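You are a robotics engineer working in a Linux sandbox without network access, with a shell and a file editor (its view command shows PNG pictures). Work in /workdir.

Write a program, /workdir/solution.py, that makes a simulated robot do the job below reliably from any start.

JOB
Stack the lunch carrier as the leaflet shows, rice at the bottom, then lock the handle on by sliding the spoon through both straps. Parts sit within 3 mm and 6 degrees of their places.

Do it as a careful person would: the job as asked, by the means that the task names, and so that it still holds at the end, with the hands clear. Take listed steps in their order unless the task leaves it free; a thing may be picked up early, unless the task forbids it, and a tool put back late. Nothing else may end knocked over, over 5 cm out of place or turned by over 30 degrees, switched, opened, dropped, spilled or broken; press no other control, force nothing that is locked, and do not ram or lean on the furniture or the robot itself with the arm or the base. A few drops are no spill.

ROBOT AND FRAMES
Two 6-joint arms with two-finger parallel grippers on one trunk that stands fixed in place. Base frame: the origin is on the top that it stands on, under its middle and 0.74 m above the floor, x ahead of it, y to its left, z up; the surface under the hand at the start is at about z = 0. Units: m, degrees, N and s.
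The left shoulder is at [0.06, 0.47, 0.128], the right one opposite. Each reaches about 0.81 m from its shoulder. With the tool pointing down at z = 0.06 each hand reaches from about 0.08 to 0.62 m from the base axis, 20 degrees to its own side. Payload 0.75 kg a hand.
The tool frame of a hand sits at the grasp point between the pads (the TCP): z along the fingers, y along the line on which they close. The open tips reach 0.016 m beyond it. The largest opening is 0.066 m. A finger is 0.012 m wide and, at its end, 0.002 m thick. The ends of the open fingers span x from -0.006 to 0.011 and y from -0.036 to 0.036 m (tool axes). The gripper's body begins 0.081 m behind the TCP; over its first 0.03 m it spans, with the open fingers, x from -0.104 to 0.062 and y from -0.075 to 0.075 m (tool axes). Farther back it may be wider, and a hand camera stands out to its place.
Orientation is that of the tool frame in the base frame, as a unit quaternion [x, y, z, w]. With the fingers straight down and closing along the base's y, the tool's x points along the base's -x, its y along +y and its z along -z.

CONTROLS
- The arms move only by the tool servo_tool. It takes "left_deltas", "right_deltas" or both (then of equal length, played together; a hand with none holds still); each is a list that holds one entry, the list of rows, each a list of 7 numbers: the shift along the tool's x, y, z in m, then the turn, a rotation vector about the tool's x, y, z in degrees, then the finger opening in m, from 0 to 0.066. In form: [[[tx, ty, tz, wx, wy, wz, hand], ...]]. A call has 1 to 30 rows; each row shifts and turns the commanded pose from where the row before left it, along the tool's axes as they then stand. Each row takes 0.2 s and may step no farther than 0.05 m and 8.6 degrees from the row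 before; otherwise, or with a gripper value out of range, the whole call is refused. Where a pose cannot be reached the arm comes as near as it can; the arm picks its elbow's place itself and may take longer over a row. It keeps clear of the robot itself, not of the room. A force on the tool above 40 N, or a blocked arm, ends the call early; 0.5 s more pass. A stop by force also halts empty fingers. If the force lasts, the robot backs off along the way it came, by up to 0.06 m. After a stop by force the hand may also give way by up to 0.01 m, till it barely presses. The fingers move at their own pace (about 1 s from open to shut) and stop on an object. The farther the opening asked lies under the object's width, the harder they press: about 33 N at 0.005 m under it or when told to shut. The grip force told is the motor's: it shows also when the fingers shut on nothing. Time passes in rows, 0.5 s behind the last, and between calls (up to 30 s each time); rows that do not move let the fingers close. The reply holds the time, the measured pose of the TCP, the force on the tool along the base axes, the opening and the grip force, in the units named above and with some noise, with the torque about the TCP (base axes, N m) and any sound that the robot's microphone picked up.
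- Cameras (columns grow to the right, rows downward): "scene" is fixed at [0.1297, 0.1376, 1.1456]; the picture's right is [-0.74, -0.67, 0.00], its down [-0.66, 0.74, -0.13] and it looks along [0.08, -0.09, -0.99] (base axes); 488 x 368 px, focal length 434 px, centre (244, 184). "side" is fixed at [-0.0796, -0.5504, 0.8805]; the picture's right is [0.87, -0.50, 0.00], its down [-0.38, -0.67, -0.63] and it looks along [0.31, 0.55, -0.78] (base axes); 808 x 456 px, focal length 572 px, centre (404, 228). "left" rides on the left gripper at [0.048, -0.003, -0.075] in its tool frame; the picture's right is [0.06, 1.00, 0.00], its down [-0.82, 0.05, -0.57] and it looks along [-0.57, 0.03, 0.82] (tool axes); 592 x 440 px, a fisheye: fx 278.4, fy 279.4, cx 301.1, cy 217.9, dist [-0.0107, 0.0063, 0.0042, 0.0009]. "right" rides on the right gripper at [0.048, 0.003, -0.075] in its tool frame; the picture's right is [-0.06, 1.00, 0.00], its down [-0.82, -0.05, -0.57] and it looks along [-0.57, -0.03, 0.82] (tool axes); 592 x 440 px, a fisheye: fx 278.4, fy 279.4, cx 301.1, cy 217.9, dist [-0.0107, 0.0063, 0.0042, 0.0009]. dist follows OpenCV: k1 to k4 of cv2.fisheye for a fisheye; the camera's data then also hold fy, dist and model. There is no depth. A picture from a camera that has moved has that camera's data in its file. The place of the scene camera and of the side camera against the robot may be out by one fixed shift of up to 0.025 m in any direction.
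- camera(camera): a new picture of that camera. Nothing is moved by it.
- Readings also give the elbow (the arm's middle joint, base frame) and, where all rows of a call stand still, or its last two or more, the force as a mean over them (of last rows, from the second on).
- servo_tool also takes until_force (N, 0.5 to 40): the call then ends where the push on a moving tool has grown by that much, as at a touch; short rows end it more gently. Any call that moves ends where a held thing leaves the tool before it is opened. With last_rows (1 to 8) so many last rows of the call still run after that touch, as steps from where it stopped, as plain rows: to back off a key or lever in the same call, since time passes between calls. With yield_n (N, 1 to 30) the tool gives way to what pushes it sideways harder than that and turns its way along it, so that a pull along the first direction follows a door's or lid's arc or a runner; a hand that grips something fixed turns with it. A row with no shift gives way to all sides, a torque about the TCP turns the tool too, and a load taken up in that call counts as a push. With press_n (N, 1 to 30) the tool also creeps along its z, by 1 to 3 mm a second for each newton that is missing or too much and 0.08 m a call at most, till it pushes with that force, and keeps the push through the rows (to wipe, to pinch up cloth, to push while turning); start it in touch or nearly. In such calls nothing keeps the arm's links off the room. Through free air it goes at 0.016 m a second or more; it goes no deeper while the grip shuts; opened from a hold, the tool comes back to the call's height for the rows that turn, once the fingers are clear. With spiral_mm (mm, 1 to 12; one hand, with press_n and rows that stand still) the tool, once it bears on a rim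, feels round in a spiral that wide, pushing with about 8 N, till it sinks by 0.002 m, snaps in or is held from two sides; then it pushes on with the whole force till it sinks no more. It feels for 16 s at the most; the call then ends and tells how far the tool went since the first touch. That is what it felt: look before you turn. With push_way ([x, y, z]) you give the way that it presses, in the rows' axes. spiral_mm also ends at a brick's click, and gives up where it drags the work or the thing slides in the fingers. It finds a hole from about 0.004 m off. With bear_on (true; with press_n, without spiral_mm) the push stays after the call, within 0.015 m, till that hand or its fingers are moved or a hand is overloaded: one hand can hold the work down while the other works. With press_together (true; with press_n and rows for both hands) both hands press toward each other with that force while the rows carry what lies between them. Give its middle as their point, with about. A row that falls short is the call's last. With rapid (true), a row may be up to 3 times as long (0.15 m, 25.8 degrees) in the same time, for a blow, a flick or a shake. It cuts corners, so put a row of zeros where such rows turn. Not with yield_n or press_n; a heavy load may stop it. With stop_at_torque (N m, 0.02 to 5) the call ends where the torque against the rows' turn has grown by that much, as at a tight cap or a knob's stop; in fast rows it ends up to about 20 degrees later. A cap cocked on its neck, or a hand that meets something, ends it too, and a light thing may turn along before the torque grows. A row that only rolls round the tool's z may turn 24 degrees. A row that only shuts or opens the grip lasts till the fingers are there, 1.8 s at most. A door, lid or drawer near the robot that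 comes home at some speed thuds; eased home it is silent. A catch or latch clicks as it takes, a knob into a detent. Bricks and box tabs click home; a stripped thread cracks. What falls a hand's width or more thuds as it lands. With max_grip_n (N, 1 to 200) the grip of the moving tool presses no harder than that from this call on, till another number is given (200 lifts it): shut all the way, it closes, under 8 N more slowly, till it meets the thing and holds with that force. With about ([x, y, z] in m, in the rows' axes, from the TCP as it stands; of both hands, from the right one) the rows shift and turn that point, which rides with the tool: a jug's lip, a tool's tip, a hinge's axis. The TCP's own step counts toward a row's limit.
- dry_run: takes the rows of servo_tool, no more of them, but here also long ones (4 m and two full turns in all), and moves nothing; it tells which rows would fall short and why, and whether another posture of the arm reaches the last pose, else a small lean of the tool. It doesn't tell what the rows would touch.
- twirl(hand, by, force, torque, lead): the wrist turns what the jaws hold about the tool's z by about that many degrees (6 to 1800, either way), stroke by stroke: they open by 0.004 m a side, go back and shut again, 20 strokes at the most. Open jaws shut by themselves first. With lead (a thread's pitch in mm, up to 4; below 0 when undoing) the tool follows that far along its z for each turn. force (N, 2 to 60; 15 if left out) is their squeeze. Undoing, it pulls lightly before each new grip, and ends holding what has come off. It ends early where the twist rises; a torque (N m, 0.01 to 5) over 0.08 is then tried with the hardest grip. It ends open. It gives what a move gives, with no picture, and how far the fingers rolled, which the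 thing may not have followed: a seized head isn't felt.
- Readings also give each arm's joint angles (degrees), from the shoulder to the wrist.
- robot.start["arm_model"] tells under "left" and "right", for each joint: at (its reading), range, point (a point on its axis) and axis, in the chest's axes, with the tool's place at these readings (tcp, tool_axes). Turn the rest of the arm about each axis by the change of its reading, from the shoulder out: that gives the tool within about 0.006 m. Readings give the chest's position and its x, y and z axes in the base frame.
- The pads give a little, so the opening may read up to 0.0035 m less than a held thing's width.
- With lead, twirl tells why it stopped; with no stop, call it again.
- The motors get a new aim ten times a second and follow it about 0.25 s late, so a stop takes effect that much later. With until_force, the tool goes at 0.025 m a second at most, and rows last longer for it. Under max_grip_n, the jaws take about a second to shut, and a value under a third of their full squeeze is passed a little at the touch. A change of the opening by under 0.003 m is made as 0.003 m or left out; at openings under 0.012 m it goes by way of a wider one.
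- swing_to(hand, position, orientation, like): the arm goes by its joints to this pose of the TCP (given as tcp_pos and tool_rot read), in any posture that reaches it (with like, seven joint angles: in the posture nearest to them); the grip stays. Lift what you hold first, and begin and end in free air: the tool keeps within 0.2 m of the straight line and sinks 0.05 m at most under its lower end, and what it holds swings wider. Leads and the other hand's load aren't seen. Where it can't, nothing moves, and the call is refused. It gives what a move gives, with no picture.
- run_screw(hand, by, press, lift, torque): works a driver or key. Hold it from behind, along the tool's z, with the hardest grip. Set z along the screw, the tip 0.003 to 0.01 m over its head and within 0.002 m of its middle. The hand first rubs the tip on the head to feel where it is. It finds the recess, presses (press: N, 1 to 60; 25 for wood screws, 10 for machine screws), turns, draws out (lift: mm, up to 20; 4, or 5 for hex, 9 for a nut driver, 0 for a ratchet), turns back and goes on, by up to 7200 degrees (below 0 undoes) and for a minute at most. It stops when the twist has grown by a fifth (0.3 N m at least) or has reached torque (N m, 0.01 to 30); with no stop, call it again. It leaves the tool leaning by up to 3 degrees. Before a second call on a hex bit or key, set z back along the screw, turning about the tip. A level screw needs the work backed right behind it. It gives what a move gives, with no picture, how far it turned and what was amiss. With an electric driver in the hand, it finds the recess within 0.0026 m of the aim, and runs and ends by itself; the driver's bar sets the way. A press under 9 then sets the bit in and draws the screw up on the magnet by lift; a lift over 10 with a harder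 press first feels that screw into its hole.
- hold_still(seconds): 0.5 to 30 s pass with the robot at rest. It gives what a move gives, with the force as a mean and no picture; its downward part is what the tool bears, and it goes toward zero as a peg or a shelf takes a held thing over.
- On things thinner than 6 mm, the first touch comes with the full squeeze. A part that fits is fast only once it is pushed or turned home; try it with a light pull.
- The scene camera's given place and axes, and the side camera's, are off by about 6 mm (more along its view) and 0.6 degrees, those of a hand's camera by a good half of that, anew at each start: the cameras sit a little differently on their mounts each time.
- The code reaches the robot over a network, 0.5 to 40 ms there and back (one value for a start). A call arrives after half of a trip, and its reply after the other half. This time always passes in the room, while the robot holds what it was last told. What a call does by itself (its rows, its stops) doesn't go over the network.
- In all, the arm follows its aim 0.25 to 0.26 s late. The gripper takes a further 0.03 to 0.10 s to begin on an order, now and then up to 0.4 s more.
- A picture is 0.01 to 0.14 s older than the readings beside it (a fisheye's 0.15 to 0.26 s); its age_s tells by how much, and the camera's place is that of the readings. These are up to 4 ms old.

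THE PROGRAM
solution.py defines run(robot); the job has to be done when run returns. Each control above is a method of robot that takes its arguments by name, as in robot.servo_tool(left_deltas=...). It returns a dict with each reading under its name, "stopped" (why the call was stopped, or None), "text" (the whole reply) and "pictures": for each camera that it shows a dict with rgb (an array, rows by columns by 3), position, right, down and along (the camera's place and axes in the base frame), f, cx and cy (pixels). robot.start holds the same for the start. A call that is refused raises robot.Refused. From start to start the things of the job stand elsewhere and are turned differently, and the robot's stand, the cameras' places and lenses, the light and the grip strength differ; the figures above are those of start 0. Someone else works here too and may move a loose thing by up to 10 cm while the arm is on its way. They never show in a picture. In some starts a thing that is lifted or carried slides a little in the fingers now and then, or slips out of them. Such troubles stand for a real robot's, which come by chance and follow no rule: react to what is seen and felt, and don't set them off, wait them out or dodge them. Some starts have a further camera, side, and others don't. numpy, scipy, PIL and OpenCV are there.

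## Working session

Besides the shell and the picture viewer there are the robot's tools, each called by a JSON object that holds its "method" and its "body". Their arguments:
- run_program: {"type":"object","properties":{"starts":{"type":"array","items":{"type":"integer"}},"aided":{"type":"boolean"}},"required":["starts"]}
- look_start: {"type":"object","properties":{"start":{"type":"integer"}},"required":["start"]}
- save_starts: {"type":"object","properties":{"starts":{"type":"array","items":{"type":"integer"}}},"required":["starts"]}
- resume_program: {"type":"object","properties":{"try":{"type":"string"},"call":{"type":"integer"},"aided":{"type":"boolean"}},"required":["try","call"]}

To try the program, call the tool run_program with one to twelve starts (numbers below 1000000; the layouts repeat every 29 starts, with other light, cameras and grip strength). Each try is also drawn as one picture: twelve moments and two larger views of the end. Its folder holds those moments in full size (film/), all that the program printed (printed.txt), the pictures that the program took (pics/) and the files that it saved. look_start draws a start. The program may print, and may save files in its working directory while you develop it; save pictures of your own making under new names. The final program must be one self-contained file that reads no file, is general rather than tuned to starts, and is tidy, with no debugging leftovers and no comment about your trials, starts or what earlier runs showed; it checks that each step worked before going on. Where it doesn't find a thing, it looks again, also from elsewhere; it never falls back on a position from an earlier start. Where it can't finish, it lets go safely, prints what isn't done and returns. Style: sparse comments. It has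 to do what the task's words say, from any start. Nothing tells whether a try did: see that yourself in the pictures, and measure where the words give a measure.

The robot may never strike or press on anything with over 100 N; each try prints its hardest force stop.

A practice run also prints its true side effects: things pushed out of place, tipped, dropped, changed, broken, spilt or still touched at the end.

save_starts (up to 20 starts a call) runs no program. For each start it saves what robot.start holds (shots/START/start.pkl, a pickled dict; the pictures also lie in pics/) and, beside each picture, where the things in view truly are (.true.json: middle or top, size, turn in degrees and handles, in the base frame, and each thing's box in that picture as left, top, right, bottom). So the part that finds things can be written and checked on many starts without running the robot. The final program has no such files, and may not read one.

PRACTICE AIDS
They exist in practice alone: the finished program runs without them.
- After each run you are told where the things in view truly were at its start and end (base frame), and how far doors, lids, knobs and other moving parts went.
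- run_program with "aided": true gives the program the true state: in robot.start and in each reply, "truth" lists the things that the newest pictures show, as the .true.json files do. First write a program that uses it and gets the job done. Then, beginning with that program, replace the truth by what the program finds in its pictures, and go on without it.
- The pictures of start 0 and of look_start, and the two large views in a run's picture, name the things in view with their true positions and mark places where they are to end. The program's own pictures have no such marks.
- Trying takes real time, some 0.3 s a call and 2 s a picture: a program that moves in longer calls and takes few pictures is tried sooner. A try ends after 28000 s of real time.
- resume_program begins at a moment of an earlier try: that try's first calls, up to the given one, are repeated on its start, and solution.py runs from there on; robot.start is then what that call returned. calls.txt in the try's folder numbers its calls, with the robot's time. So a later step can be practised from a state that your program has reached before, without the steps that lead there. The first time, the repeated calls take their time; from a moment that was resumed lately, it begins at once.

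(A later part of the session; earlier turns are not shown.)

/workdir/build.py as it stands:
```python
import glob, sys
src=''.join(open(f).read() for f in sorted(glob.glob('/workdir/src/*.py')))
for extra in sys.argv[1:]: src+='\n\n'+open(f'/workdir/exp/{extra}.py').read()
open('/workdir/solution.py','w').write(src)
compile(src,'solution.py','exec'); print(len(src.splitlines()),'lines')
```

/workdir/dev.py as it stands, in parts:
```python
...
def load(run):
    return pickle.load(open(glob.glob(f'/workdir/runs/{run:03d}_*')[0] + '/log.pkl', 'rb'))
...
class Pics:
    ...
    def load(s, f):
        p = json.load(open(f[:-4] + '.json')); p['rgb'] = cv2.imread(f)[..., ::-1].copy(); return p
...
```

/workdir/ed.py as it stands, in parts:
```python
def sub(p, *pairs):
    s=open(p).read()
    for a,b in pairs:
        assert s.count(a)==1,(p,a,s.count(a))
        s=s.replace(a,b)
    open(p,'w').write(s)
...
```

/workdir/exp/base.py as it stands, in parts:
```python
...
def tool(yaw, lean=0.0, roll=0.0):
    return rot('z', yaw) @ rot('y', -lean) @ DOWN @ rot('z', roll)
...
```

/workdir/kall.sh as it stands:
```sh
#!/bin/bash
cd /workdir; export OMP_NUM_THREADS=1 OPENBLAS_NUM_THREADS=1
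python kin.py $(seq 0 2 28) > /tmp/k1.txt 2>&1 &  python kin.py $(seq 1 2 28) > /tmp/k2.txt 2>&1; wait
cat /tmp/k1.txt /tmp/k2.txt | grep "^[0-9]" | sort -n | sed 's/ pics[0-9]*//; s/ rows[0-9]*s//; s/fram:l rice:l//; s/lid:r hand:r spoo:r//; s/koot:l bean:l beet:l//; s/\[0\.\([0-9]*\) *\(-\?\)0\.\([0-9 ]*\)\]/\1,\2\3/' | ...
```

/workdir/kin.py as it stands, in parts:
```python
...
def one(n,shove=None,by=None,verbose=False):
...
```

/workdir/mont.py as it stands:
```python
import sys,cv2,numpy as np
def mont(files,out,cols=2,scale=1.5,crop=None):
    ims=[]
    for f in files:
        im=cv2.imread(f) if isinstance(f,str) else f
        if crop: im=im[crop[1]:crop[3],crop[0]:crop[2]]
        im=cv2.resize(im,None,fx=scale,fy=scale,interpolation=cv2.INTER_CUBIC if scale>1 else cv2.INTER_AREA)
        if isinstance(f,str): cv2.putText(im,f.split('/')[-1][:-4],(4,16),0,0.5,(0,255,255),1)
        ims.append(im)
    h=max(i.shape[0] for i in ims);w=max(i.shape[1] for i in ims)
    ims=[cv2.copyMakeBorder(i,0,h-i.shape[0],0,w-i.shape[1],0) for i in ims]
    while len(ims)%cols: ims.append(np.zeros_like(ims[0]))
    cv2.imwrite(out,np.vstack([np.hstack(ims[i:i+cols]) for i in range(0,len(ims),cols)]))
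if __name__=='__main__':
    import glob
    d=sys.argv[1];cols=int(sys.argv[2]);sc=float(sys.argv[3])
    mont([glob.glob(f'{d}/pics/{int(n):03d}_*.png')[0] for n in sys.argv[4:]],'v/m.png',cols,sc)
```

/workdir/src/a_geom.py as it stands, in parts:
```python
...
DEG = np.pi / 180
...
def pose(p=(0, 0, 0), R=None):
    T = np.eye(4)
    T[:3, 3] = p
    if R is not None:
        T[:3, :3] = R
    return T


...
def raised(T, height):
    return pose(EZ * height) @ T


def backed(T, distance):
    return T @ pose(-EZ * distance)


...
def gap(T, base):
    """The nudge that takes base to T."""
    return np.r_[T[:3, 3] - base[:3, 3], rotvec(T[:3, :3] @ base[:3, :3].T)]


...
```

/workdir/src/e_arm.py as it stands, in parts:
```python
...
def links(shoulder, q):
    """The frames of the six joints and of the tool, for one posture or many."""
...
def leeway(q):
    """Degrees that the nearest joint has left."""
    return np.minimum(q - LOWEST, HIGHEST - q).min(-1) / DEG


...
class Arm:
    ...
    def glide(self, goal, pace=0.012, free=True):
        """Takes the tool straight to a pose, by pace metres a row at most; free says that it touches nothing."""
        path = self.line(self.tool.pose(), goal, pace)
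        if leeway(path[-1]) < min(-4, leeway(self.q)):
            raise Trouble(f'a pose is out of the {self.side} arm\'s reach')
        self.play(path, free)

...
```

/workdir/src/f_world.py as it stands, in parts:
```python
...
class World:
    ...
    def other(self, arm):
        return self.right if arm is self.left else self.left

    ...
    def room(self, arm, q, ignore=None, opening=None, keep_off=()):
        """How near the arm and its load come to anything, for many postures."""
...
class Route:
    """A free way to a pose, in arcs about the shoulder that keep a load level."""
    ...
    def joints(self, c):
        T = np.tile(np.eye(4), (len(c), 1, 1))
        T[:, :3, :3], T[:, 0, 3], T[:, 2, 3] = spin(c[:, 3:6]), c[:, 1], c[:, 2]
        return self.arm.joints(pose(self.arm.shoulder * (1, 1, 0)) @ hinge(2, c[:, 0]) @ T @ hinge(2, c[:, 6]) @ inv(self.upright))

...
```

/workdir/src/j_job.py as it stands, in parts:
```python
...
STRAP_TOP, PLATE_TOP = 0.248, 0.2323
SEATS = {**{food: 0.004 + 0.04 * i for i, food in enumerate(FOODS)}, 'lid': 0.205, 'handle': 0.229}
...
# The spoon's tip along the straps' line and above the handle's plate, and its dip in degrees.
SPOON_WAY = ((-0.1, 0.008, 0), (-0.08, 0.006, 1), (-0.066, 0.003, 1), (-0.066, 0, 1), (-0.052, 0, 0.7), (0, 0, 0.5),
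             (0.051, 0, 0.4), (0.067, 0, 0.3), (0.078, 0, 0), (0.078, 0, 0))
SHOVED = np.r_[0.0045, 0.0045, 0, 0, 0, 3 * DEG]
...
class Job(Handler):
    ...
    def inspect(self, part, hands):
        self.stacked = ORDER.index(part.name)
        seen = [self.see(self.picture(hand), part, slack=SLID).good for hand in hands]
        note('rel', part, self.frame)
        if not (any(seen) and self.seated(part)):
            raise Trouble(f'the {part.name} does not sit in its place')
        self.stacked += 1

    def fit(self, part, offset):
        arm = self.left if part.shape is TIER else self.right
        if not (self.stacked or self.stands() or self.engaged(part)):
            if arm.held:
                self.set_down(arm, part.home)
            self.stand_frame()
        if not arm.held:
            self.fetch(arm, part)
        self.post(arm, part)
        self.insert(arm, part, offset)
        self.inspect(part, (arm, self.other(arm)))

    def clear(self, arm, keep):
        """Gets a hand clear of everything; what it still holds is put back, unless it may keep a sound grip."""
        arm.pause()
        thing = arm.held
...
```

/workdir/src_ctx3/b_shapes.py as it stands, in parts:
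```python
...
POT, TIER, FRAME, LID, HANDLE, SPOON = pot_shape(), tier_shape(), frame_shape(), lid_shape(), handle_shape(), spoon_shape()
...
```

View /workdir/runs/013_start16/film.png

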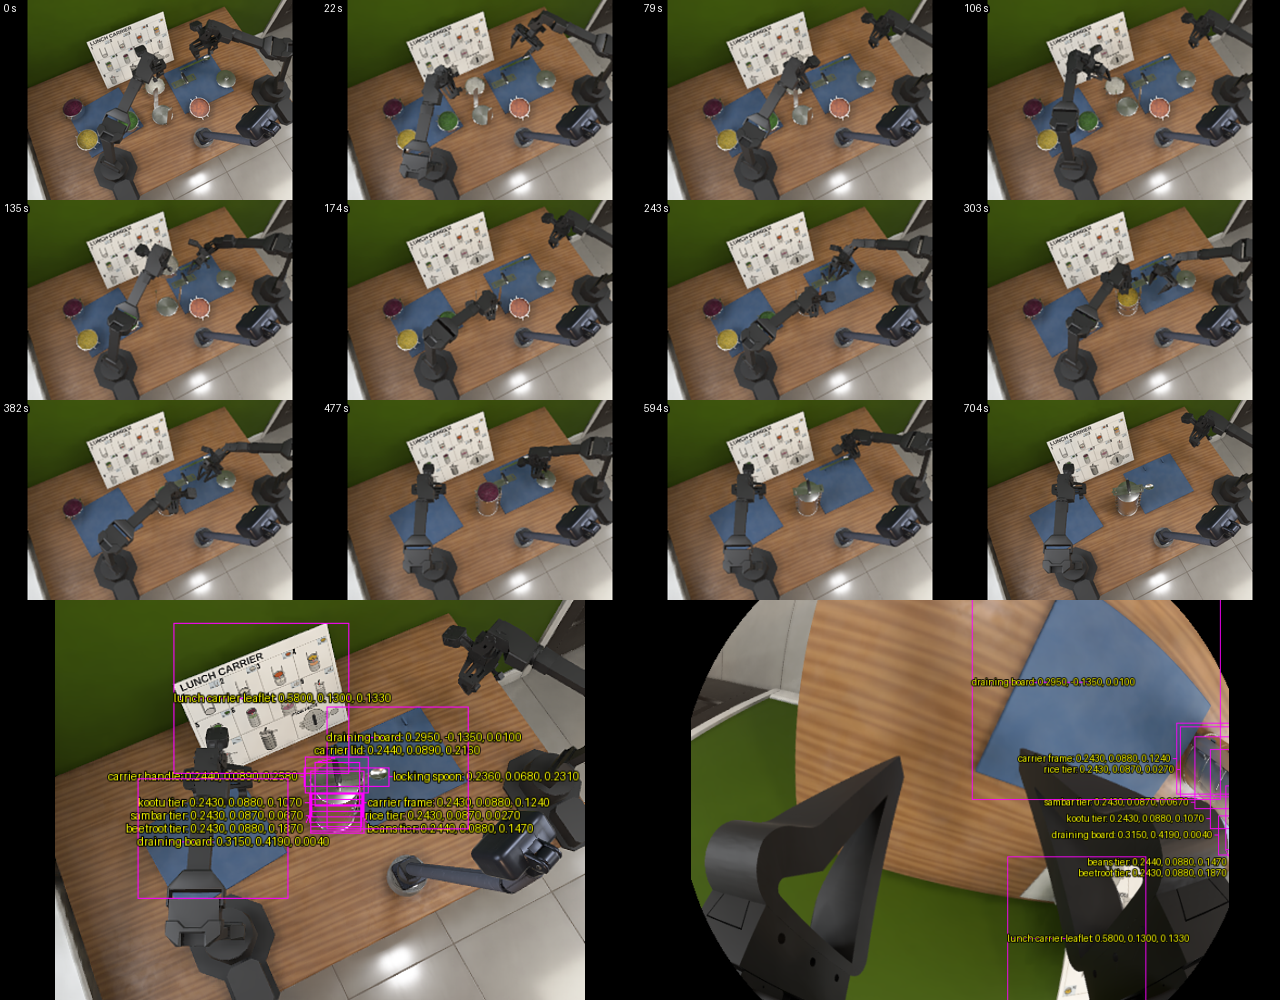

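```bash
cd /workdir && sed -n '/take spoon/,$p' runs/013_start16/log.txt | cut -c1-200 | head -150
```

```text
[342 582s] take spoon right q [ 35.  19. 103.  -6.  57. -54.]
  r#346 spoon s0.78 e160 u2 d1.7/1.4
  r#349 spoon s0.77 e186 u1 d0.5/1.7
[352 599s] gripped 0.0282
  r#354 spoon s0.73 e168 u2 d1.2/5.7
  l#356 frame s0.50 e266 u2 d0.9/0.4
  l#356 handle s0.57 e234 u1 d0.5/0.4
  r#359 spoon s0.67 e168 u0 d0.2/0.3
  l#359 frame s0.48 e266 u1 d0.6/0.3
  l#359 handle s0.60 e234 u1 d0.3/0.3
  l#359 spoon s0.25 e111 u1 d1.1/0.3
  r#359 frame s0.41 e204 u3 d2.1/0.2
  r#359 handle s0.65 e58 u1 d0.5/0.2
[359 613s] REL spoon est [-201.5,1.5,237.4] y-0.2 t0.8 true [-200.8,-0.1,236.0] y0 t8 frame t0 err[-0.0,3.0]
  r#365 spoon s0.66 e169 u0 d0.2/0.3
  l#365 frame s0.49 e265 u1 d0.5/0.2
  l#365 handle s0.59 e235 u0 d0.2/0.2
  l#365 spoon s0.31 e112 u2 d0.8/0.6
  r#365 frame s0.45 e201 u2 d1.0/0.3
  r#365 handle s0.62 e59 u0 d0.3/0.1
[365 618s] REL spoon est [-201.3,0.3,239.6] y-0.2 t0.3 true [-200.5,-1.0,238.0] y0 t9 frame t0 err[-0.0,3.0]
  r#368 spoon s0.69 e169 u1 d0.5/0.2
  l#368 frame s0.50 e266 u1 d0.5/0.2
  l#368 handle s0.57 e235 u0 d0.2/0.2
  l#368 spoon s0.25 e123 u1 d0.6/0.3
  r#368 frame s0.43 e210 u1 d1.1/0.3
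  r#368 handle s0.64 e64 u0 d0.3/0.1
[368 622s] REL spoon est [-181.4,-0.1,239.4] y0.0 t1.4 true [-181.2,-2.1,238.0] y1 t9 frame t0 err[-0.0,3.0]
  r#371 spoon s0.72 e168 u1 d0.2/0.4
  l#371 frame s0.47 e276 u8 d0.7/0.7 JUMP
  l#371 handle s0.57 e235 u10 d1.6/0.7
  l#371 spoon s0.50 e126 u6 d0.9/0.8
  r#371 frame s0.47 e214 u2 d0.5/0.3
  r#371 handle s0.54 e66 u3 d0.6/0.3
[371 624s] REL spoon est [-172.3,2.7,234.8] y-0.1 t2.2 true [-169.5,0.7,236.0] y0 t9 frame t1 err[-0.0,5.0]
[371 624s] TROUBLE the spoon is caught on its way in
  r#375 spoon s0.72 e167 u1 d0.5/0.5
  l#377 frame s0.51 e279 u1 d1.8/0.4 JUMP
  l#377 handle s0.60 e195 u1 d0.5/0.6
  l#379 frame s0.49 e195 u0 d0.3/0.2
  l#379 handle s0.57 e244 u2 d0.8/0.2
  r#382 spoon s0.68 e168 u0 d0.3/0.1
  l#382 frame s0.50 e196 u0 d0.3/0.1
  l#382 handle s0.57 e246 u2 d0.5/0.2
  l#382 spoon s0.56 e42 u2 d1.4/0.3
  r#382 frame s0.43 e204 u2 d1.4/0.2
  r#382 handle s0.63 e65 u1 d0.4/0.1
[382 637s] REL spoon est [-199.6,3.2,238.7] y0.1 t0.1 true [-199.2,1.5,239.0] y1 t8 frame t0 err[-2.0,4.0]
  r#386 spoon s0.67 e167 u0 d0.1/0.1
  l#386 frame s0.50 e196 u0 d0.1/0.0
  l#386 handle s0.57 e246 u1 d0.4/0.1
  l#386 spoon s0.47 e43 u1 d0.7/0.3
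  r#386 frame s0.44 e201 u0 d0.6/0.1
  r#386 handle s0.62 e67 u0 d0.2/0.2
[386 640s] REL spoon est [-201.4,0.4,239.7] y0.1 t0.3 true [-201.5,-1.3,240.0] y1 t8 frame t0 err[-2.0,3.0]
  r#389 spoon s0.65 e160 u1 d2.4/3.4 JUMP
  l#389 frame s0.49 e196 u0 d0.2/0.0
  l#389 handle s0.57 e246 u1 d0.3/0.1
  l#389 spoon s0.58 e58 u1 d0.6/0.6
  r#389 frame s0.47 e204 u1 d0.9/0.3
  r#389 handle s0.66 e73 u1 d0.3/0.2
[389 644s] REL spoon est [-181.7,-0.1,236.4] y0.2 t4.0 true [-182.5,-1.5,237.0] y1 t12 frame t0 err[-2.0,3.0]
  r#396 spoon s0.63 e159 u0 d0.3/0.7
  l#396 frame s0.50 e194 u0 d0.2/0.0
  l#396 handle s0.57 e246 u1 d0.3/0.1
  l#396 spoon s0.51 e56 u1 d0.4/0.4
  r#396 frame s0.44 e189 u1 d0.8/0.2
  r#396 handle s0.58 e78 u1 d0.3/0.2
[396 651s] REL spoon est [-181.7,1.0,239.2] y0.1 t1.8 true [-181.8,-0.2,239.0] y1 t10 frame t0 err[-2.0,3.0]
  r#400 spoon s0.65 e159 u0 d0.2/0.2
  l#400 frame s0.50 e194 u0 d0.2/0.0
  l#400 handle s0.57 e246 u1 d0.3/0.1
  l#400 spoon s0.55 e56 u1 d0.4/0.5
  r#400 frame s0.44 e189 u2 d0.8/0.3
  r#400 handle s0.58 e79 u1 d0.5/0.2
[400 654s] REL spoon est [-181.5,0.6,238.4] y0.2 t1.5 true [-181.5,-1.2,238.0] y1 t9 frame t0 err[-2.0,3.0]
  r#403 spoon s0.62 e159 u0 d0.2/0.3
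  l#403 frame s0.49 e195 u0 d0.2/0.0
  l#403 handle s0.57 e245 u1 d0.3/0.1
  l#403 spoon s0.46 e56 u1 d0.4/0.4
  r#403 frame s0.44 e187 u0 d0.3/0.2
  r#403 handle s0.57 e84 u1 d0.2/0.2
[403 655s] REL spoon est [-181.1,0.1,239.3] y-0.2 t1.2 true [-181.5,-1.2,239.0] y0 t9 frame t0 err[-2.0,3.0]
  r#406 spoon s0.61 e158 u0 d0.2/0.3
  l#406 frame s0.50 e194 u0 d0.3/0.0
  l#406 handle s0.57 e245 u0 d0.2/0.1
  l#406 spoon s0.52 e48 u5 d0.9/0.7
  r#406 frame s0.43 e182 u1 d0.6/0.1
  r#406 handle s0.53 e83 u1 d0.1/0.2
[406 658s] REL spoon est [-167.6,-0.4,235.3] y0.1 t1.6 true [-167.6,-1.9,235.0] y0 t8 frame t0 err[-2.0,3.0]
  r#409 spoon s0.61 e158 u1 d0.4/0.4
  l#409 frame s0.49 e194 u0 d0.2/0.0
  l#409 handle s0.57 e246 u0 d0.2/0.1
  l#409 spoon s0.57 e48 u1 d0.2/0.3
  r#409 frame s0.42 e179 u1 d0.6/0.2
  r#409 handle s0.58 e87 u1 d0.2/0.2
[409 660s] REL spoon est [-167.0,0.5,235.6] y0.0 t1.5 true [-167.0,-0.6,236.0] y0 t8 frame t0 err[-2.0,3.0]
  r#412 spoon s0.60 e157 u0 d0.3/0.3
  l#412 frame s0.50 e194 u0 d0.2/0.0
  l#412 handle s0.57 e245 u0 d0.2/0.1
  l#412 spoon s0.56 e48 u0 d0.1/0.3
  r#412 frame s0.42 e174 u1 d0.3/0.1
  r#412 handle s0.56 e96 u0 d0.2/0.1
[412 662s] REL spoon est [-166.3,0.1,236.2] y-0.1 t1.1 true [-166.7,-1.6,237.0] y0 t8 frame t0 err[-2.0,3.0]
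  r#415 spoon s0.61 e157 u0 d0.2/0.3
  l#415 frame s0.48 e194 u0 d0.2/0.0
  l#415 handle s0.57 e246 u0 d0.2/0.2
  l#415 spoon s0.61 e41 u1 d0.1/0.3
  r#415 frame s0.42 e178 u0 d0.1/0.1
  r#415 handle s0.57 e85 u0 d0.0/0.1
[415 663s] REL spoon est [-167.4,-0.2,233.2] y-0.1 t1.2 true [-167.6,-1.9,234.0] y0 t8 frame t0 err[-2.0,3.0]
  r#418 spoon s0.67 e148 u1 d0.5/0.2
  l#418 frame s0.49 e196 u0 d0.2/0.0
  l#418 handle s0.56 e244 u1 d0.2/0.1
  l#418 spoon s0.48 e54 u1 d0.6/0.3
  r#418 frame s0.39 e173 u0 d0.3/0.1
  r#418 handle s0.52 e93 u1 d0.2/0.2
[418 666s] REL spoon est [-153.6,0.6,232.4] y0.0 t1.0 true [-153.4,-0.4,233.0] y1 t8 frame t0 err[-2.0,3.0]
  r#421 spoon s0.62 e142 u1 d0.4/0.3
  l#421 frame s0.51 e196 u0 d0.2/0.0
  l#421 handle s0.56 e244 u1 d0.3/0.1
  l#421 spoon s0.55 e123 u1 d0.7/0.4
  r#421 frame s0.44 e159 u1 d0.2/0.2
  r#421 handle s0.50 e130 u1 d0.3/0.2
[421 672s] REL spoon est [-102.4,1.3,233.3] y-0.2 t0.6 true [-102.1,0.5,233.0] y0 t8 frame t0 err[-2.0,3.0]
  r#424 spoon s0.65 e142 u0 d0.2/0.2
  l#424 frame s0.49 e196 u0 d0.1/0.1
  l#424 handle s0.57 e244 u1 d0.3/0.1
  l#424 spoon s0.50 e126 u2 d0.6/0.5
  r#424 frame s0.44 e159 u0 d0.6/0.2
  r#424 handle s0.52 e129 u1 d0.1/0.3
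[424 673s] REL spoon est [-101.6,-0.3,232.7] y0.3 t0.4 true [-100.6,-1.1,233.0] y1 t8 frame t0 err[-2.0,3.0]
  r#427 spoon s0.60 e148 u0 d0.3/0.2
  l#427 frame s0.50 e196 u0 d0.2/0.1
  l#427 handle s0.57 e244 u4 d0.4/0.3
  l#427 spoon s0.48 e200 u1 d0.3/0.4
  r#427 frame s0.43 e198 u1 d0.2/0.2
  r#427 handle s0.45 e175 u4 d0.5/0.5
[427 679s] REL spoon est [-50.9,0.2,232.7] y0.2 t0.3 true [-50.3,-0.6,232.0] y1 t8 frame t0 err[-1.0,3.0]
  r#430 spoon s0.55 e137 u0 d0.2/0.1
  l#430 frame s0.48 e196 u0 d0.1/0.1
  l#430 handle s0.50 e242 u5 d0.6/0.4
  l#430 spoon s0.45 e198 u2 d0.9/0.1
  r#430 frame s0.44 e243 u2 d1.4/0.4
  r#430 handle s0.41 e195 u2 d0.1/0.4
[430 682s] REL spoon est [-33.3,-0.1,232.4] y0.0 t0.4 true [-32.6,-0.1,232.0] y1 t8 frame t0 err[-1.0,3.0]
  r#433 spoon s0.59 e130 u0 d0.2/0.1
  l#433 frame s0.48 e196 u0 d0.1/0.1
  l#433 handle s0.55 e243 u1 d0.2/0.2
  l#433 spoon s0.45 e218 u1 d0.4/0.2
```

```bash
cd /workdir && cat src/b_shapes.py | sed -n 60,157p; cat > t28.py <<'E'
import sys, pickle
from dev import *
for d in sys.argv[1:]:
    M = pickle.load(open(f'runs/{d}/moves.pkl', 'rb'))
    rows=[]
    for m in M:
        if not m['free']: continue
        sh=np.zeros(3)
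        A,B,C=[links(sh,m[k])[-1] for k in ('before','goal','q')]
        rows.append((m['n'], m['side'], m['held'], np.linalg.norm(gap(B,A)[:3])*1000, gap(C,B)[:3]*1000, (m['q']-m['goal'])/DEG, (m['goal']-m['before'])/DEG, m['force']))
    for side in ('left','right'):
        for lo,hi in ((0,4),(4,25),(25,2000)):
            e=np.array([r[4] for r in rows if r[1]==side and lo<=r[3]<hi]); j=np.array([r[5] for r in rows if r[1]==side and lo<=r[3]<hi])
            print(d,side,lo,hi,len(e),'rms',np.sqrt((e**2).mean(0)).round(2),'max',np.abs(e).max(0).round(1),'joints',np.sqrt((j**2).mean(0)).round(2))
    if '16' in d:
        for r in rows:
            if 356<r[0]<412 and r[1]=='right': print(r[0], f'{r[3]:.1f}', r[4].round(1), r[5].round(2), r[6].round(1), r[7])
E
python t28.py 013_start6 013_start16
```

```text
    def outline(self, eye, step):
        """Rows of (point, tangent, weight, part) on the edges seen from eye, about step radians apart."""
        groups = [(p.edges(eye), p.weight, p.part, p) for p in self.pieces if p.weight > 0]
        groups += [(np.stack([c, np.roll(c, -1, 0)], 1), w, part, None) for c, n, w, part in self.marks if (eye - c[0]) @ n > 0]
        rows = [np.zeros((0, 8))]
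        for ends, weight, part, own in groups:
            span = ends[:, 1] - ends[:, 0]
            seen = np.linalg.norm(unit(ends[:, 1] - eye) - unit(ends[:, 0] - eye), axis=1) / step
            count = np.ceil(seen).astype(int)
            k = np.repeat(np.arange(len(ends)), count)
            along = (np.arange(len(k)) - np.repeat(np.cumsum(count) - count, count) + 0.5) / count[k]
            points = ends[k, 0] + span[k] * along[:, None]
            free = np.ones(len(k), bool)
            for other in self.pieces:
                if other is not own:
                    free &= ~other.hides(points, eye, 1e-4 if own else -2e-4)
            rows.append(np.c_[points, unit(span[k]), weight * seen[k] / count[k], np.full(len(k), part)][free])
        return np.vstack(rows)

    def hides(self, points, eye, grow):
        return np.any([p.hides(points, eye, grow) for p in self.pieces], axis=0)

    def distance(self, points):
        return np.min([p.distance(points) for p in self.pieces], axis=0)


def circle(r, z, n=64):
    a = np.arange(n) * 2 * np.pi / n
    return np.c_[r * np.cos(a), r * np.sin(a), np.full(n, z)]


def lathe(*rings, n=64):
    return np.vstack([circle(r, z, n) for r, z in rings])


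def block(xs, ys, zs):
    return np.array([(x, y, z) for x in xs for y in ys for z in zs])


def rectangle(xs, ys, zs):
    return block(xs, ys, zs)[[0, 1, 3, 2]]


def mm(points):
    return np.asarray(points, float) / 1000


def pot_shape():
    return Shape([Piece(mm(lathe((54, 5.5), (54, 45)))), Piece(mm(lathe((49, 0), (50.5, 5.5))), 0.3)],
                 [(mm(circle(51.5, 45)), EZ, 1.0, 0)], level=0.045, period=0)


def tier_shape():
    pot = pot_shape()
    lug = np.vstack([block((50, 64.2), (14.5, 17.7), (29.5, 40)), block((50, 64.2), [17.7], [26])])
    lugs = [Piece(mm(lug * (sx, sy, 1)), 2.0, 1) for sx in (-1, 1) for sy in (-1, 1)]
    return Shape(pot.pieces + lugs, pot.marks, level=0.045)


def frame_shape():
    pieces, marks = [Piece(mm(lathe((55.5, 0), (55.5, 8.5))))], [(mm(circle(50.5, 8.5)), EZ, 0.5, 0)]
    for part, side in ((1, -1), (2, 1)):
        xs = (side * 58.1, side * 60.5)
        tongue = np.vstack([block(xs, (-11, 11), (229, 243)), block(xs, (-7, 7), [248])])
        pieces += [Piece(mm(block(xs, (-13, 13), (0, 229))), 1.0, part), Piece(mm(tongue), 1.5, part)]
        for x, out in zip(xs, (-side, side)):
            marks.append((mm(rectangle([x], (-6.6, 6.6), (231.3, 237.5))), out * EX, 1.5, part))
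    return Shape(pieces, marks, level=0.008)


def lid_shape():
    cover, knob = lathe((55.2, 5.7), (55.2, 6.1), (12, 9)), lathe((10.2, 9), (10.7, 22), n=32)
    return Shape([Piece(mm(cover)), Piece(mm(knob), 1.0, 1)], level=0.006, period=0)


def handle_shape():
    plate = np.vstack([block((-72, 72), (-17, 17), (3, 3.3)), block((-69, 69), (-20, 20), (3, 3.3))])
    bar = lathe((7, -27.4), (7, 27.4), n=24)[:, [0, 2, 1]] + (0, 0, 50)
    slots = [(mm(rectangle((x - 2.7, x + 2.7), (-11.7, 11.7), [3.3])), EZ, 1.5, 0) for x in (-59.4, 59.4)]
    return Shape([Piece(mm(plate)), Piece(mm(bar), 1.0, 1)], slots, level=0.003)


def spoon_shape():
    stem = block((-85, 62), (-5.1, 5.1), (2.7, 3))
    tip = np.vstack([block((-95.2, -85), (-5.1, 5.1), (2.7, 3)), block([-100.8], (-2.2, 2.2), (2.7, 3))])
    bowl = lathe((0.5, -4), (1, 3.2), n=32) * (21.5, 14.2, 1) + (78.3, 0, 0)
    return Shape([Piece(mm(stem)), Piece(mm(bowl), 1.5, 1), Piece(mm(tip), 3.0, 2)], level=0.003, period=360)


def finger_shape(opening):
    wedge = np.vstack([block((-0.7, 9), (0, 2), [15]), [(18.8, 7.1, -38.4), (19.9, 24.8, -38), (-25.4, 6.9, -54), (-20, 24, -54)]])
    root = np.vstack([block([26.5], (6.7, 25.6), [-44.5]), block([29], (6.7, 25.6), [-56]), block((-27, 23), (7, 25.6), (-50, -76))])
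    return Shape([Piece(mm(part * (1, side, 1)) + side * EY * opening / 2, weight)
                  for side in (-1, 1) for part, weight in ((wedge, 1.0), (root, 0.0))])


POT, TIER, FRAME, LID, HANDLE, SPOON = pot_shape(), tier_shape(), frame_shape(), lid_shape(), handle_shape(), spoon_shape()
BOARD = Shape([Piece(mm(block((-155, 155), (-135, 135), (0, 8))))], level=0.008)
013_start6 left 0 4 26 rms [0.75 0.65 1.02] max [1.5 1.9 2.5] joints [0.12 0.16 0.31 0.19 0.31 0.13]
013_start6 left 4 25 12 rms [0.82 0.72 1.24] max [1.4 1.6 3.5] joints [0.14 0.18 0.26 0.19 0.16 0.24]
013_start6 left 25 2000 51 rms [0.9  1.2  1.86] max [2.8 3.  5.2] joints [0.26 0.29 0.33 0.4  0.28 0.34]
013_start6 right 0 4 23 rms [0.92 0.69 1.51] max [1.9 1.5 3.7] joints [0.16 0.2  0.45 0.2  0.3  0.21]
013_start6 right 4 25 14 rms [0.58 0.7  0.67] max [1.1 1.5 1.9] joints [0.1  0.16 0.31 0.22 0.28 0.19]
013_start6 right 25 2000 39 rms [1.38 0.94 1.12] max [3.8 2.5 2.4] joints [0.19 0.23 0.36 0.31 0.27 0.22]
013_start16 left 0 4 37 rms [0.59 0.68 0.97] max [1.1 1.8 2.2] joints [0.09 0.18 0.32 0.14 0.25 0.19]
013_start16 left 4 25 9 rms [0.67 0.99 2.36] max [1.2 1.9 5.9] joints [0.15 0.18 0.32 0.2  0.28 0.12]
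013_start16 left 25 2000 52 rms [0.95 1.35 1.47] max [3.1 4.8 3.8] joints [0.17 0.23 0.35 0.36 0.27 0.29]
013_start16 right 0 4 32 rms [0.93 0.55 0.71] max [2.4 1.6 2.1] joints [0.15 0.22 0.41 0.19 0.34 0.14]
013_start16 right 4 25 15 rms [0.76 0.67 0.68] max [1.8 1.3 1.5] joints [0.12 0.1  0.19 0.23 0.21 0.31]
013_start16 right 25 2000 32 rms [1.11 0.79 1.09] max [3.3 2.3 2.6] joints [0.22 0.19 0.34 0.39 0.27 0.3 ]
357 301.5 [-1.  -0.1 -0.8] [ 0.38 -0.1   0.27 -0.32 -0.19  0.64] [ 34.4 -20.6  -7.7   6.8  32.7  51.8] [-0.8, -3.9, -2.5]
360 2.8 [-1.6  0.3 -1.3] [ 0.58 -0.01  0.26 -0.46 -0.16  0.17] [-0.8 -0.  -0.4  0.8  0.2 -0.9] [-2.0, -2.6, -2.7]
361 2.1 [ 1.2 -0.1  0. ] [-0.04  0.03 -0.03 -0.28 -0.04 -0.02] [-0.6  0.  -0.3  0.5  0.2 -0.2] [-1.6, -3.1, -3.0]
362 1.2 [ 1.2 -0.2  0.2] [-0.05  0.01 -0.05 -0.27 -0.   -0.03] [ 0.  -0.   0.   0.3  0.   0. ] [-1.3, -2.7, -3.5]
363 1.2 [-0.2 -0.1 -0.1] [ 0.06  0.02  0.   -0.05  0.06  0.09] [ 0.  -0.   0.1  0.3  0.   0. ] [0.0, -0.8, 0.5]
366 21.0 [ 0.2 -0.4  0. ] [-0.08 -0.04  0.04  0.02  0.03 -0.1 ] [ 0.3  4.7 -5.6 -0.2  2.   0.3] [-0.3, -1.9, -2.7]
369 14.9 [-1.8 -0.9  0. ] [ 0.22  0.03 -0.02 -0.    0.46  0.22] [ 0.1  2.5 -2.4  0.1 -0.4  0.1] [-2.8, -8.6, -2.9]
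380 6.8 [-1.3  1.1 -1.5] [ 0.34 -0.08  0.37 -0.07 -0.56  0.4 ] [-0.6 -2.3  2.   0.  -1.7 -1. ] [0.5, 3.3, 1.1]
383 3.6 [0.1 0.2 1. ] [-0.   -0.19  0.01 -0.01 -0.21 -0.01] [-0.6 -0.3  0.  -0.   0.2 -0.5] [1.2, 3.9, 0.6]
384 1.1 [ 0.  -0.6  0.2] [-0.08 -0.02 -0.02  0.07  0.16 -0.09] [ 0.   0.2 -0.   0.   0.2  0. ] [0.4, 0.5, -0.3]
387 21.0 [ 0.5 -0.8 -0.5] [ 0.04 -0.03  0.13 -0.28  0.03 -0.06] [ 0.3  4.4 -5.1 -0.2  1.4  0.5] [-1.3, -3.2, -2.9]
390 1.1 [0.5 0.7 0.3] [ 0.02  0.12 -0.18 -0.11 -0.    0.24] [ 1.1 -1.8  1.9 -1.6 -2.9  0.9] [0.4, 4.2, 2.0]
391 0.9 [-1.  -0.5  0. ] [ 0.19 -0.2   0.23 -0.08 -0.1   0.18] [ 0.  -0.1  0.2  0.1 -0.  -0.2] [1.8, 3.2, 1.2]
392 1.1 [-1.5 -0.3  0.1] [ 0.21  0.03 -0.06  0.04  0.3   0.2 ] [-0.2  0.2 -0.2  0.1  0.1 -0.2] [-1.5, -4.3, -3.2]
393 1.6 [-0.7  1.6 -1.6] [ 0.25  0.16  0.12 -0.07 -0.36  0.19] [-0.2 -0.   0.1 -0.  -0.3 -0.2] [-0.4, 0.6, 2.1]
394 2.3 [-0.2 -0.  -0.1] [-0.05  0.11 -0.1   0.14  0.18  0.05] [-0.2 -0.2 -0.1  0.1  0.4 -0.2] [-0.4, 0.4, -1.9]
397 1.3 [1.2 0.1 1. ] [ 0.14 -0.05 -0.11 -0.56 -0.05  0.1 ] [ 0.6 -0.1  0.1 -1.1 -0.4  0.6] [1.2, 3.4, 1.9]
398 1.6 [-0.2 -0.2 -1. ] [ 0.03 -0.01  0.19 -0.01 -0.09 -0.12] [-0.1  0.1  0.1  0.5  0.1 -0.1] [-0.5, -1.2, 1.5]
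401 1.1 [ 0.  -0.1 -0.4] [-0.09 -0.05  0.12  0.15 -0.11  0.06] [-0.1 -0.2  0.1  0.1 -0.4  0.1] [1.5, 3.9, 2.0]
404 14.5 [ 0.6 -0.8 -0.5] [-0.07 -0.01  0.12 -0.12  0.04 -0.01] [ 0.4  2.6 -2.5 -0.6 -0.2  0.1] [-0.4, -3.2, -2.1]
407 1.3 [ 0.   0.5 -0.5] [ 0.11  0.13 -0.06 -0.16  0.01 -0.05] [ 0.1 -0.3  0.1 -0.  -0.5  0.2] [2.1, 4.2, 2.0]
410 0.8 [ 0.4  0.8 -0.3] [ 0.05  0.03  0.03 -0.13 -0.25  0.15] [-0.2 -0.3  0.3  0.1 -0.5 -0.1] [1.6, 4.9, 2.4]
```

```bash
cd /workdir && export OMP_NUM_THREADS=1 OPENBLAS_NUM_THREADS=1 && cat kin.py | head -120; cat ed.py
```

```text
from dev import *
import dev, traceback
class Fake:
    Refused=RuntimeError
    def __init__(s,n):
        s.start=pickle.load(open(f'shots/{n}/start.pkl','rb')); s.r=dict(s.start); s.r['stopped']=None; s.rows=0; s.job=None; s.worst=1; s.truth={}
        for f in glob.glob(f'shots/{n}/pics/*.true.json'):
            j=json.load(open(f))
            for t in (j if isinstance(j,list) else j['things']): s.truth[t['name']+('' if 'board' not in t['name'] else ' L' if t['centre'][1]>0 else ' R')]=t
    def servo_tool(s,**kw):
        side='left' if 'left_deltas' in kw else 'right'; rows=kw[side+'_deltas'][0]
        T=pose(s.r[side+'_tcp_pos'],Rotation.from_quat(s.r[side+'_tool_rot']).as_matrix())
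        for r in rows: T=T@pose(r[:3],spin(np.array(r[3:6])*DEG))
        s.rows+=len(rows)+2.5
        s.r[side+'_tcp_pos'],s.r[side+'_tool_rot']=T[:3,3],Rotation.from_matrix(T[:3,:3]).as_quat()
        o=rows[-1][6]; s.r[side+'_opening']=o if o>0 else np.mean(WIDTHS[s.job.handled.shape])
        return s.r
Lag.expect=lambda s,t: np.zeros(6)
Lag.learn=lambda s,t,l: None
class OK: good=True; jumped=False; share=.6; extent=200; surprise=0; shift=np.zeros(6); found=np.ones(3)*50; shown=np.ones(3)*80
class KJob(Job):
    def picture(s,arm):
        s.pics+=1; v=arm.blank; v.arm=arm; v.T=arm.camera.pose(); return v
    def see(s,view,thing,*a,**k): return OK
    def find_again(s,thing): thing.put(None,s.was[thing.name],BUILT)
    def take(s,arm,thing,g): s.was={thing.name:thing.pose()}; return super().take(arm,thing,g)
    def survey(s):
        s.pics=0; s.robot.job=s
        for a in s.arms: a.grip(OPEN); a.glide(pointing((*a.tool.pose()[:2,3],.3),0,20,bearing(a.tool.pose()[:3,3]-a.shoulder)))
        for n in SHAPES:
            k={'board':'board L','other board':'board R'}.get(n,n); c=[t for m,t in s.robot.truth.items() if k in m]
            if not c: raise KeyError(n)
            T=true_pose(c[0])
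            if n==s.robot.shove: T=pose(s.robot.by)@T
            s.add(n,SHAPES[n],T,BUILT)
NOWAY=[]
_p=Route.postures
def postures(s,pace):
    t=time.time(); p=_p(s,pace)
    if p is not None:
        r=s.world.room(s.arm,p)
        if r.min()<min(r[0],r[-1],.016)-.003: dev.note(f'tight{r.min()*1000:.0f}')
    else: dev.note("noway"); NOWAY.append((s,s.arm.q.copy(),s.joints(s.ends)))
    if time.time()-t>4: dev.note(f'slow{time.time()-t:.0f}')
    return p
Route.postures=postures
def one(n,shove=None,by=None,verbose=False):
    log=[]
    def note(*a):
        if a[0]=='TROUBLE' and sum('TROUBLE' in l for l in log)>1: raise KeyError
        if a[0] in('rel','see','gripped','move'): return
        log.append(f'{a[1][:4]}:{a[2][0]}' if a[0]=='take' and not verbose else ' '.join(map(str,a)))
    dev.note=note; r=Fake(n); r.shove,r.by=shove,by; t=time.time(); j=KJob(r)
    try: j.do(); j.leave(); res='ok' if j.stacked==8 else 'FAIL'
    except Exception as e: res='FAIL '+repr(e)+' '+'>'.join(f.name for f in traceback.extract_tb(e.__traceback__)[2:])
    F=j.named('frame')
    print(n,res,f'{time.time()-t:.0f}s rows{r.rows*.2:.0f}s pics{j.pics}',F and F.pose()[:2,3].round(2),('\n' if verbose else ' ').join(log[1:]),flush=True); return j
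if __name__=='__main__':
    for n in sys.argv[1:]: one(int(n))
def sub(p, *pairs):
    s=open(p).read()
    for a,b in pairs:
        assert s.count(a)==1,(p,a,s.count(a))
        s=s.replace(a,b)
    open(p,'w').write(s)
def cut(p,a,b,new):
    s=open(p).read(); i=s.index(a); j=s.index(b,i) if b else len(s); open(p,'w').write(s[:i]+new+s[j:])
```

```bash
cd /workdir && export OMP_NUM_THREADS=1 OPENBLAS_NUM_THREADS=1 && python - <<'E'
from ed import *
sub('src/j_job.py', ("""SPOON_WAY = ((-0.1, 0.008, 0), (-0.08, 0.006, 1), (-0.066, 0.003, 1), (-0.066, 0, 1), (-0.052, 0, 0.7), (0, 0, 0.5),
             (0.051, 0, 0.4), (0.067, 0, 0.3), (0.078, 0, 0), (0.078, 0, 0))""",
"""SPOON_WAY = ((-0.1, 0.009, 0), (-0.08, 0.009, 0.5), (-0.067, 0.008, 1), (-0.066, 0.003, 1), (-0.066, 0, 1), (-0.052, 0, 0.7),
             (0, 0, 0.5), (0.051, 0, 0.4), (0.067, 0, 0.3), (0.078, 0, 0), (0.078, 0, 0))"""))
E
cat > t29.py <<'E'
import kin, dev
from kin import *
_p2=Route.postures
def post2(s,pace):
    p=_p2(s,pace)
    if p is None:
        a=s.arm; print('noway', a.side, 'held', a.held and a.held.name, 'rooms', s.rooms.round(4), 'spare', s.spare, 'ends', s.ends.round(2), 'q', (a.q/DEG).round(), (s.joints(s.ends)[1]/DEG).round(), 'other q', (s.world.other(a).q/DEG).round())
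        for d in (0.01,0.02,0.04,0.06):
            q=a.joints(backed(a.tool.pose(),d)); print(' back',d, s.world.room(a,q[None]).round(4), leeway(q).round())
        for d in (0.01,0.02,0.04,0.06):
            q=a.joints(raised(a.tool.pose(),d)); print(' up',d, s.world.room(a,q[None]).round(4), leeway(q).round())
    return p
Route.postures=post2
one(28)
E
python t29.py
```

```text
noway left held None rooms [0.0078 0.0639] spare 0 ends [[-1.17  0.44  0.16  0.    0.    0.    2.33]
 [-1.04  0.29  0.13  0.16 -0.08  0.    1.11]] q [ -67.   17.   81.    0.   83. -134.] [-66. -13. 123.  10.  67. -74.] other q [ 25. -11. 104.   0.  87.   0.]
 back 0.01 [0.0115] 32.0
 back 0.02 [0.0208] 32.0
 back 0.04 [0.0227] 32.0
 back 0.06 [0.0241] 28.0
 up 0.01 [0.0115] 32.0
 up 0.02 [0.0208] 32.0
 up 0.04 [0.0227] 32.0
 up 0.06 [0.0241] 28.0
the left arm has no free way
noway left held None rooms [0.0206 0.0632] spare 0 ends [[-1.17  0.44  0.2   0.    0.   -0.    2.33]
 [-0.71  0.4   0.15 -0.77 -0.25  0.    3.23]] q [ -67.   16.   74.    0.   90. -134.] [ -19.   10.  106.  -48.   75. -146.] other q [ 25. -11. 104.   0.  87.   0.]
 back 0.01 [0.0241] 30.0
 back 0.02 [0.0241] 28.0
 back 0.04 [0.0281] 24.0
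 back 0.06 [0.0344] 20.0
 up 0.01 [0.0241] 30.0
 up 0.02 [0.0241] 28.0
 up 0.04 [0.0281] 24.0
 up 0.06 [0.0344] 20.0
28 ok 26s rows529s pics136 [0.28 0.04] fram:l rice:l samb:r samb:l koot:l bean:l noway slow5 TROUBLE the left arm has no free way noway slow5 bean:l beet:l lid:r hand:r spoo:r
```

```bash
cd /workdir && export OMP_NUM_THREADS=1 OPENBLAS_NUM_THREADS=1 && python - <<'E'
from ed import *
sub('src/j_job.py', ("""        self.inspect(part, (arm, self.other(arm)))

    def clear""", """        self.inspect(part, (arm, self.other(arm)))
        if part.shape is TIER:
            arm.glide(raised(arm.tool.pose(), STRAP_TOP - 0.03 - SEATS[part.name]), 0.02)

    def clear"""))
E
./kall.sh 2>&1 | cut -c1-150; python build.py rec log
```

```text
0 ok 12s 28,04  samb:l  
1 ok 12s 28,04  samb:l  
2 ok 15s 28,04  samb:r samb:l  
3 ok 11s 28,04  samb:l  
4 ok 13s 28,04  samb:r samb:l  
5 ok 14s 28,04  samb:r samb:l  
6 ok 13s 28,04  samb:r samb:l  
7 ok 13s 28,04  samb:r samb:l  
8 ok 13s 28,04  samb:r samb:l  
9 ok 13s 28,05  samb:r samb:l  
10 ok 14s 28,04  samb:r samb:l  
11 ok 13s 28,04  samb:r samb:l  
12 ok 12s 28,04  samb:r samb:l  
13 ok 13s 29,04  samb:l  
14 ok 12s 28,05  samb:r samb:l  
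15 ok 14s 28,04  samb:r samb:l  
16 ok 12s 24,09  samb:l  
17 ok 12s 28,05  samb:l  
18 ok 15s 27,04  samb:r samb:l  
19 ok 14s 28,04  samb:r samb:l  
20 ok 11s 28,06  samb:l  
21 ok 12s 28,04  samb:r samb:l  
22 ok 20s 28,04  samb:l koot:l  
23 ok 13s 28,04  samb:r samb:l  
24 ok 12s 28,04  samb:l  
25 ok 13s 28,04  samb:r samb:l  
26 ok 13s 28,05  samb:r samb:l  
27 ok 12s 28,04  samb:r samb:l  
28 ok 13s 28,04  samb:r samb:l  
1707 lines
```

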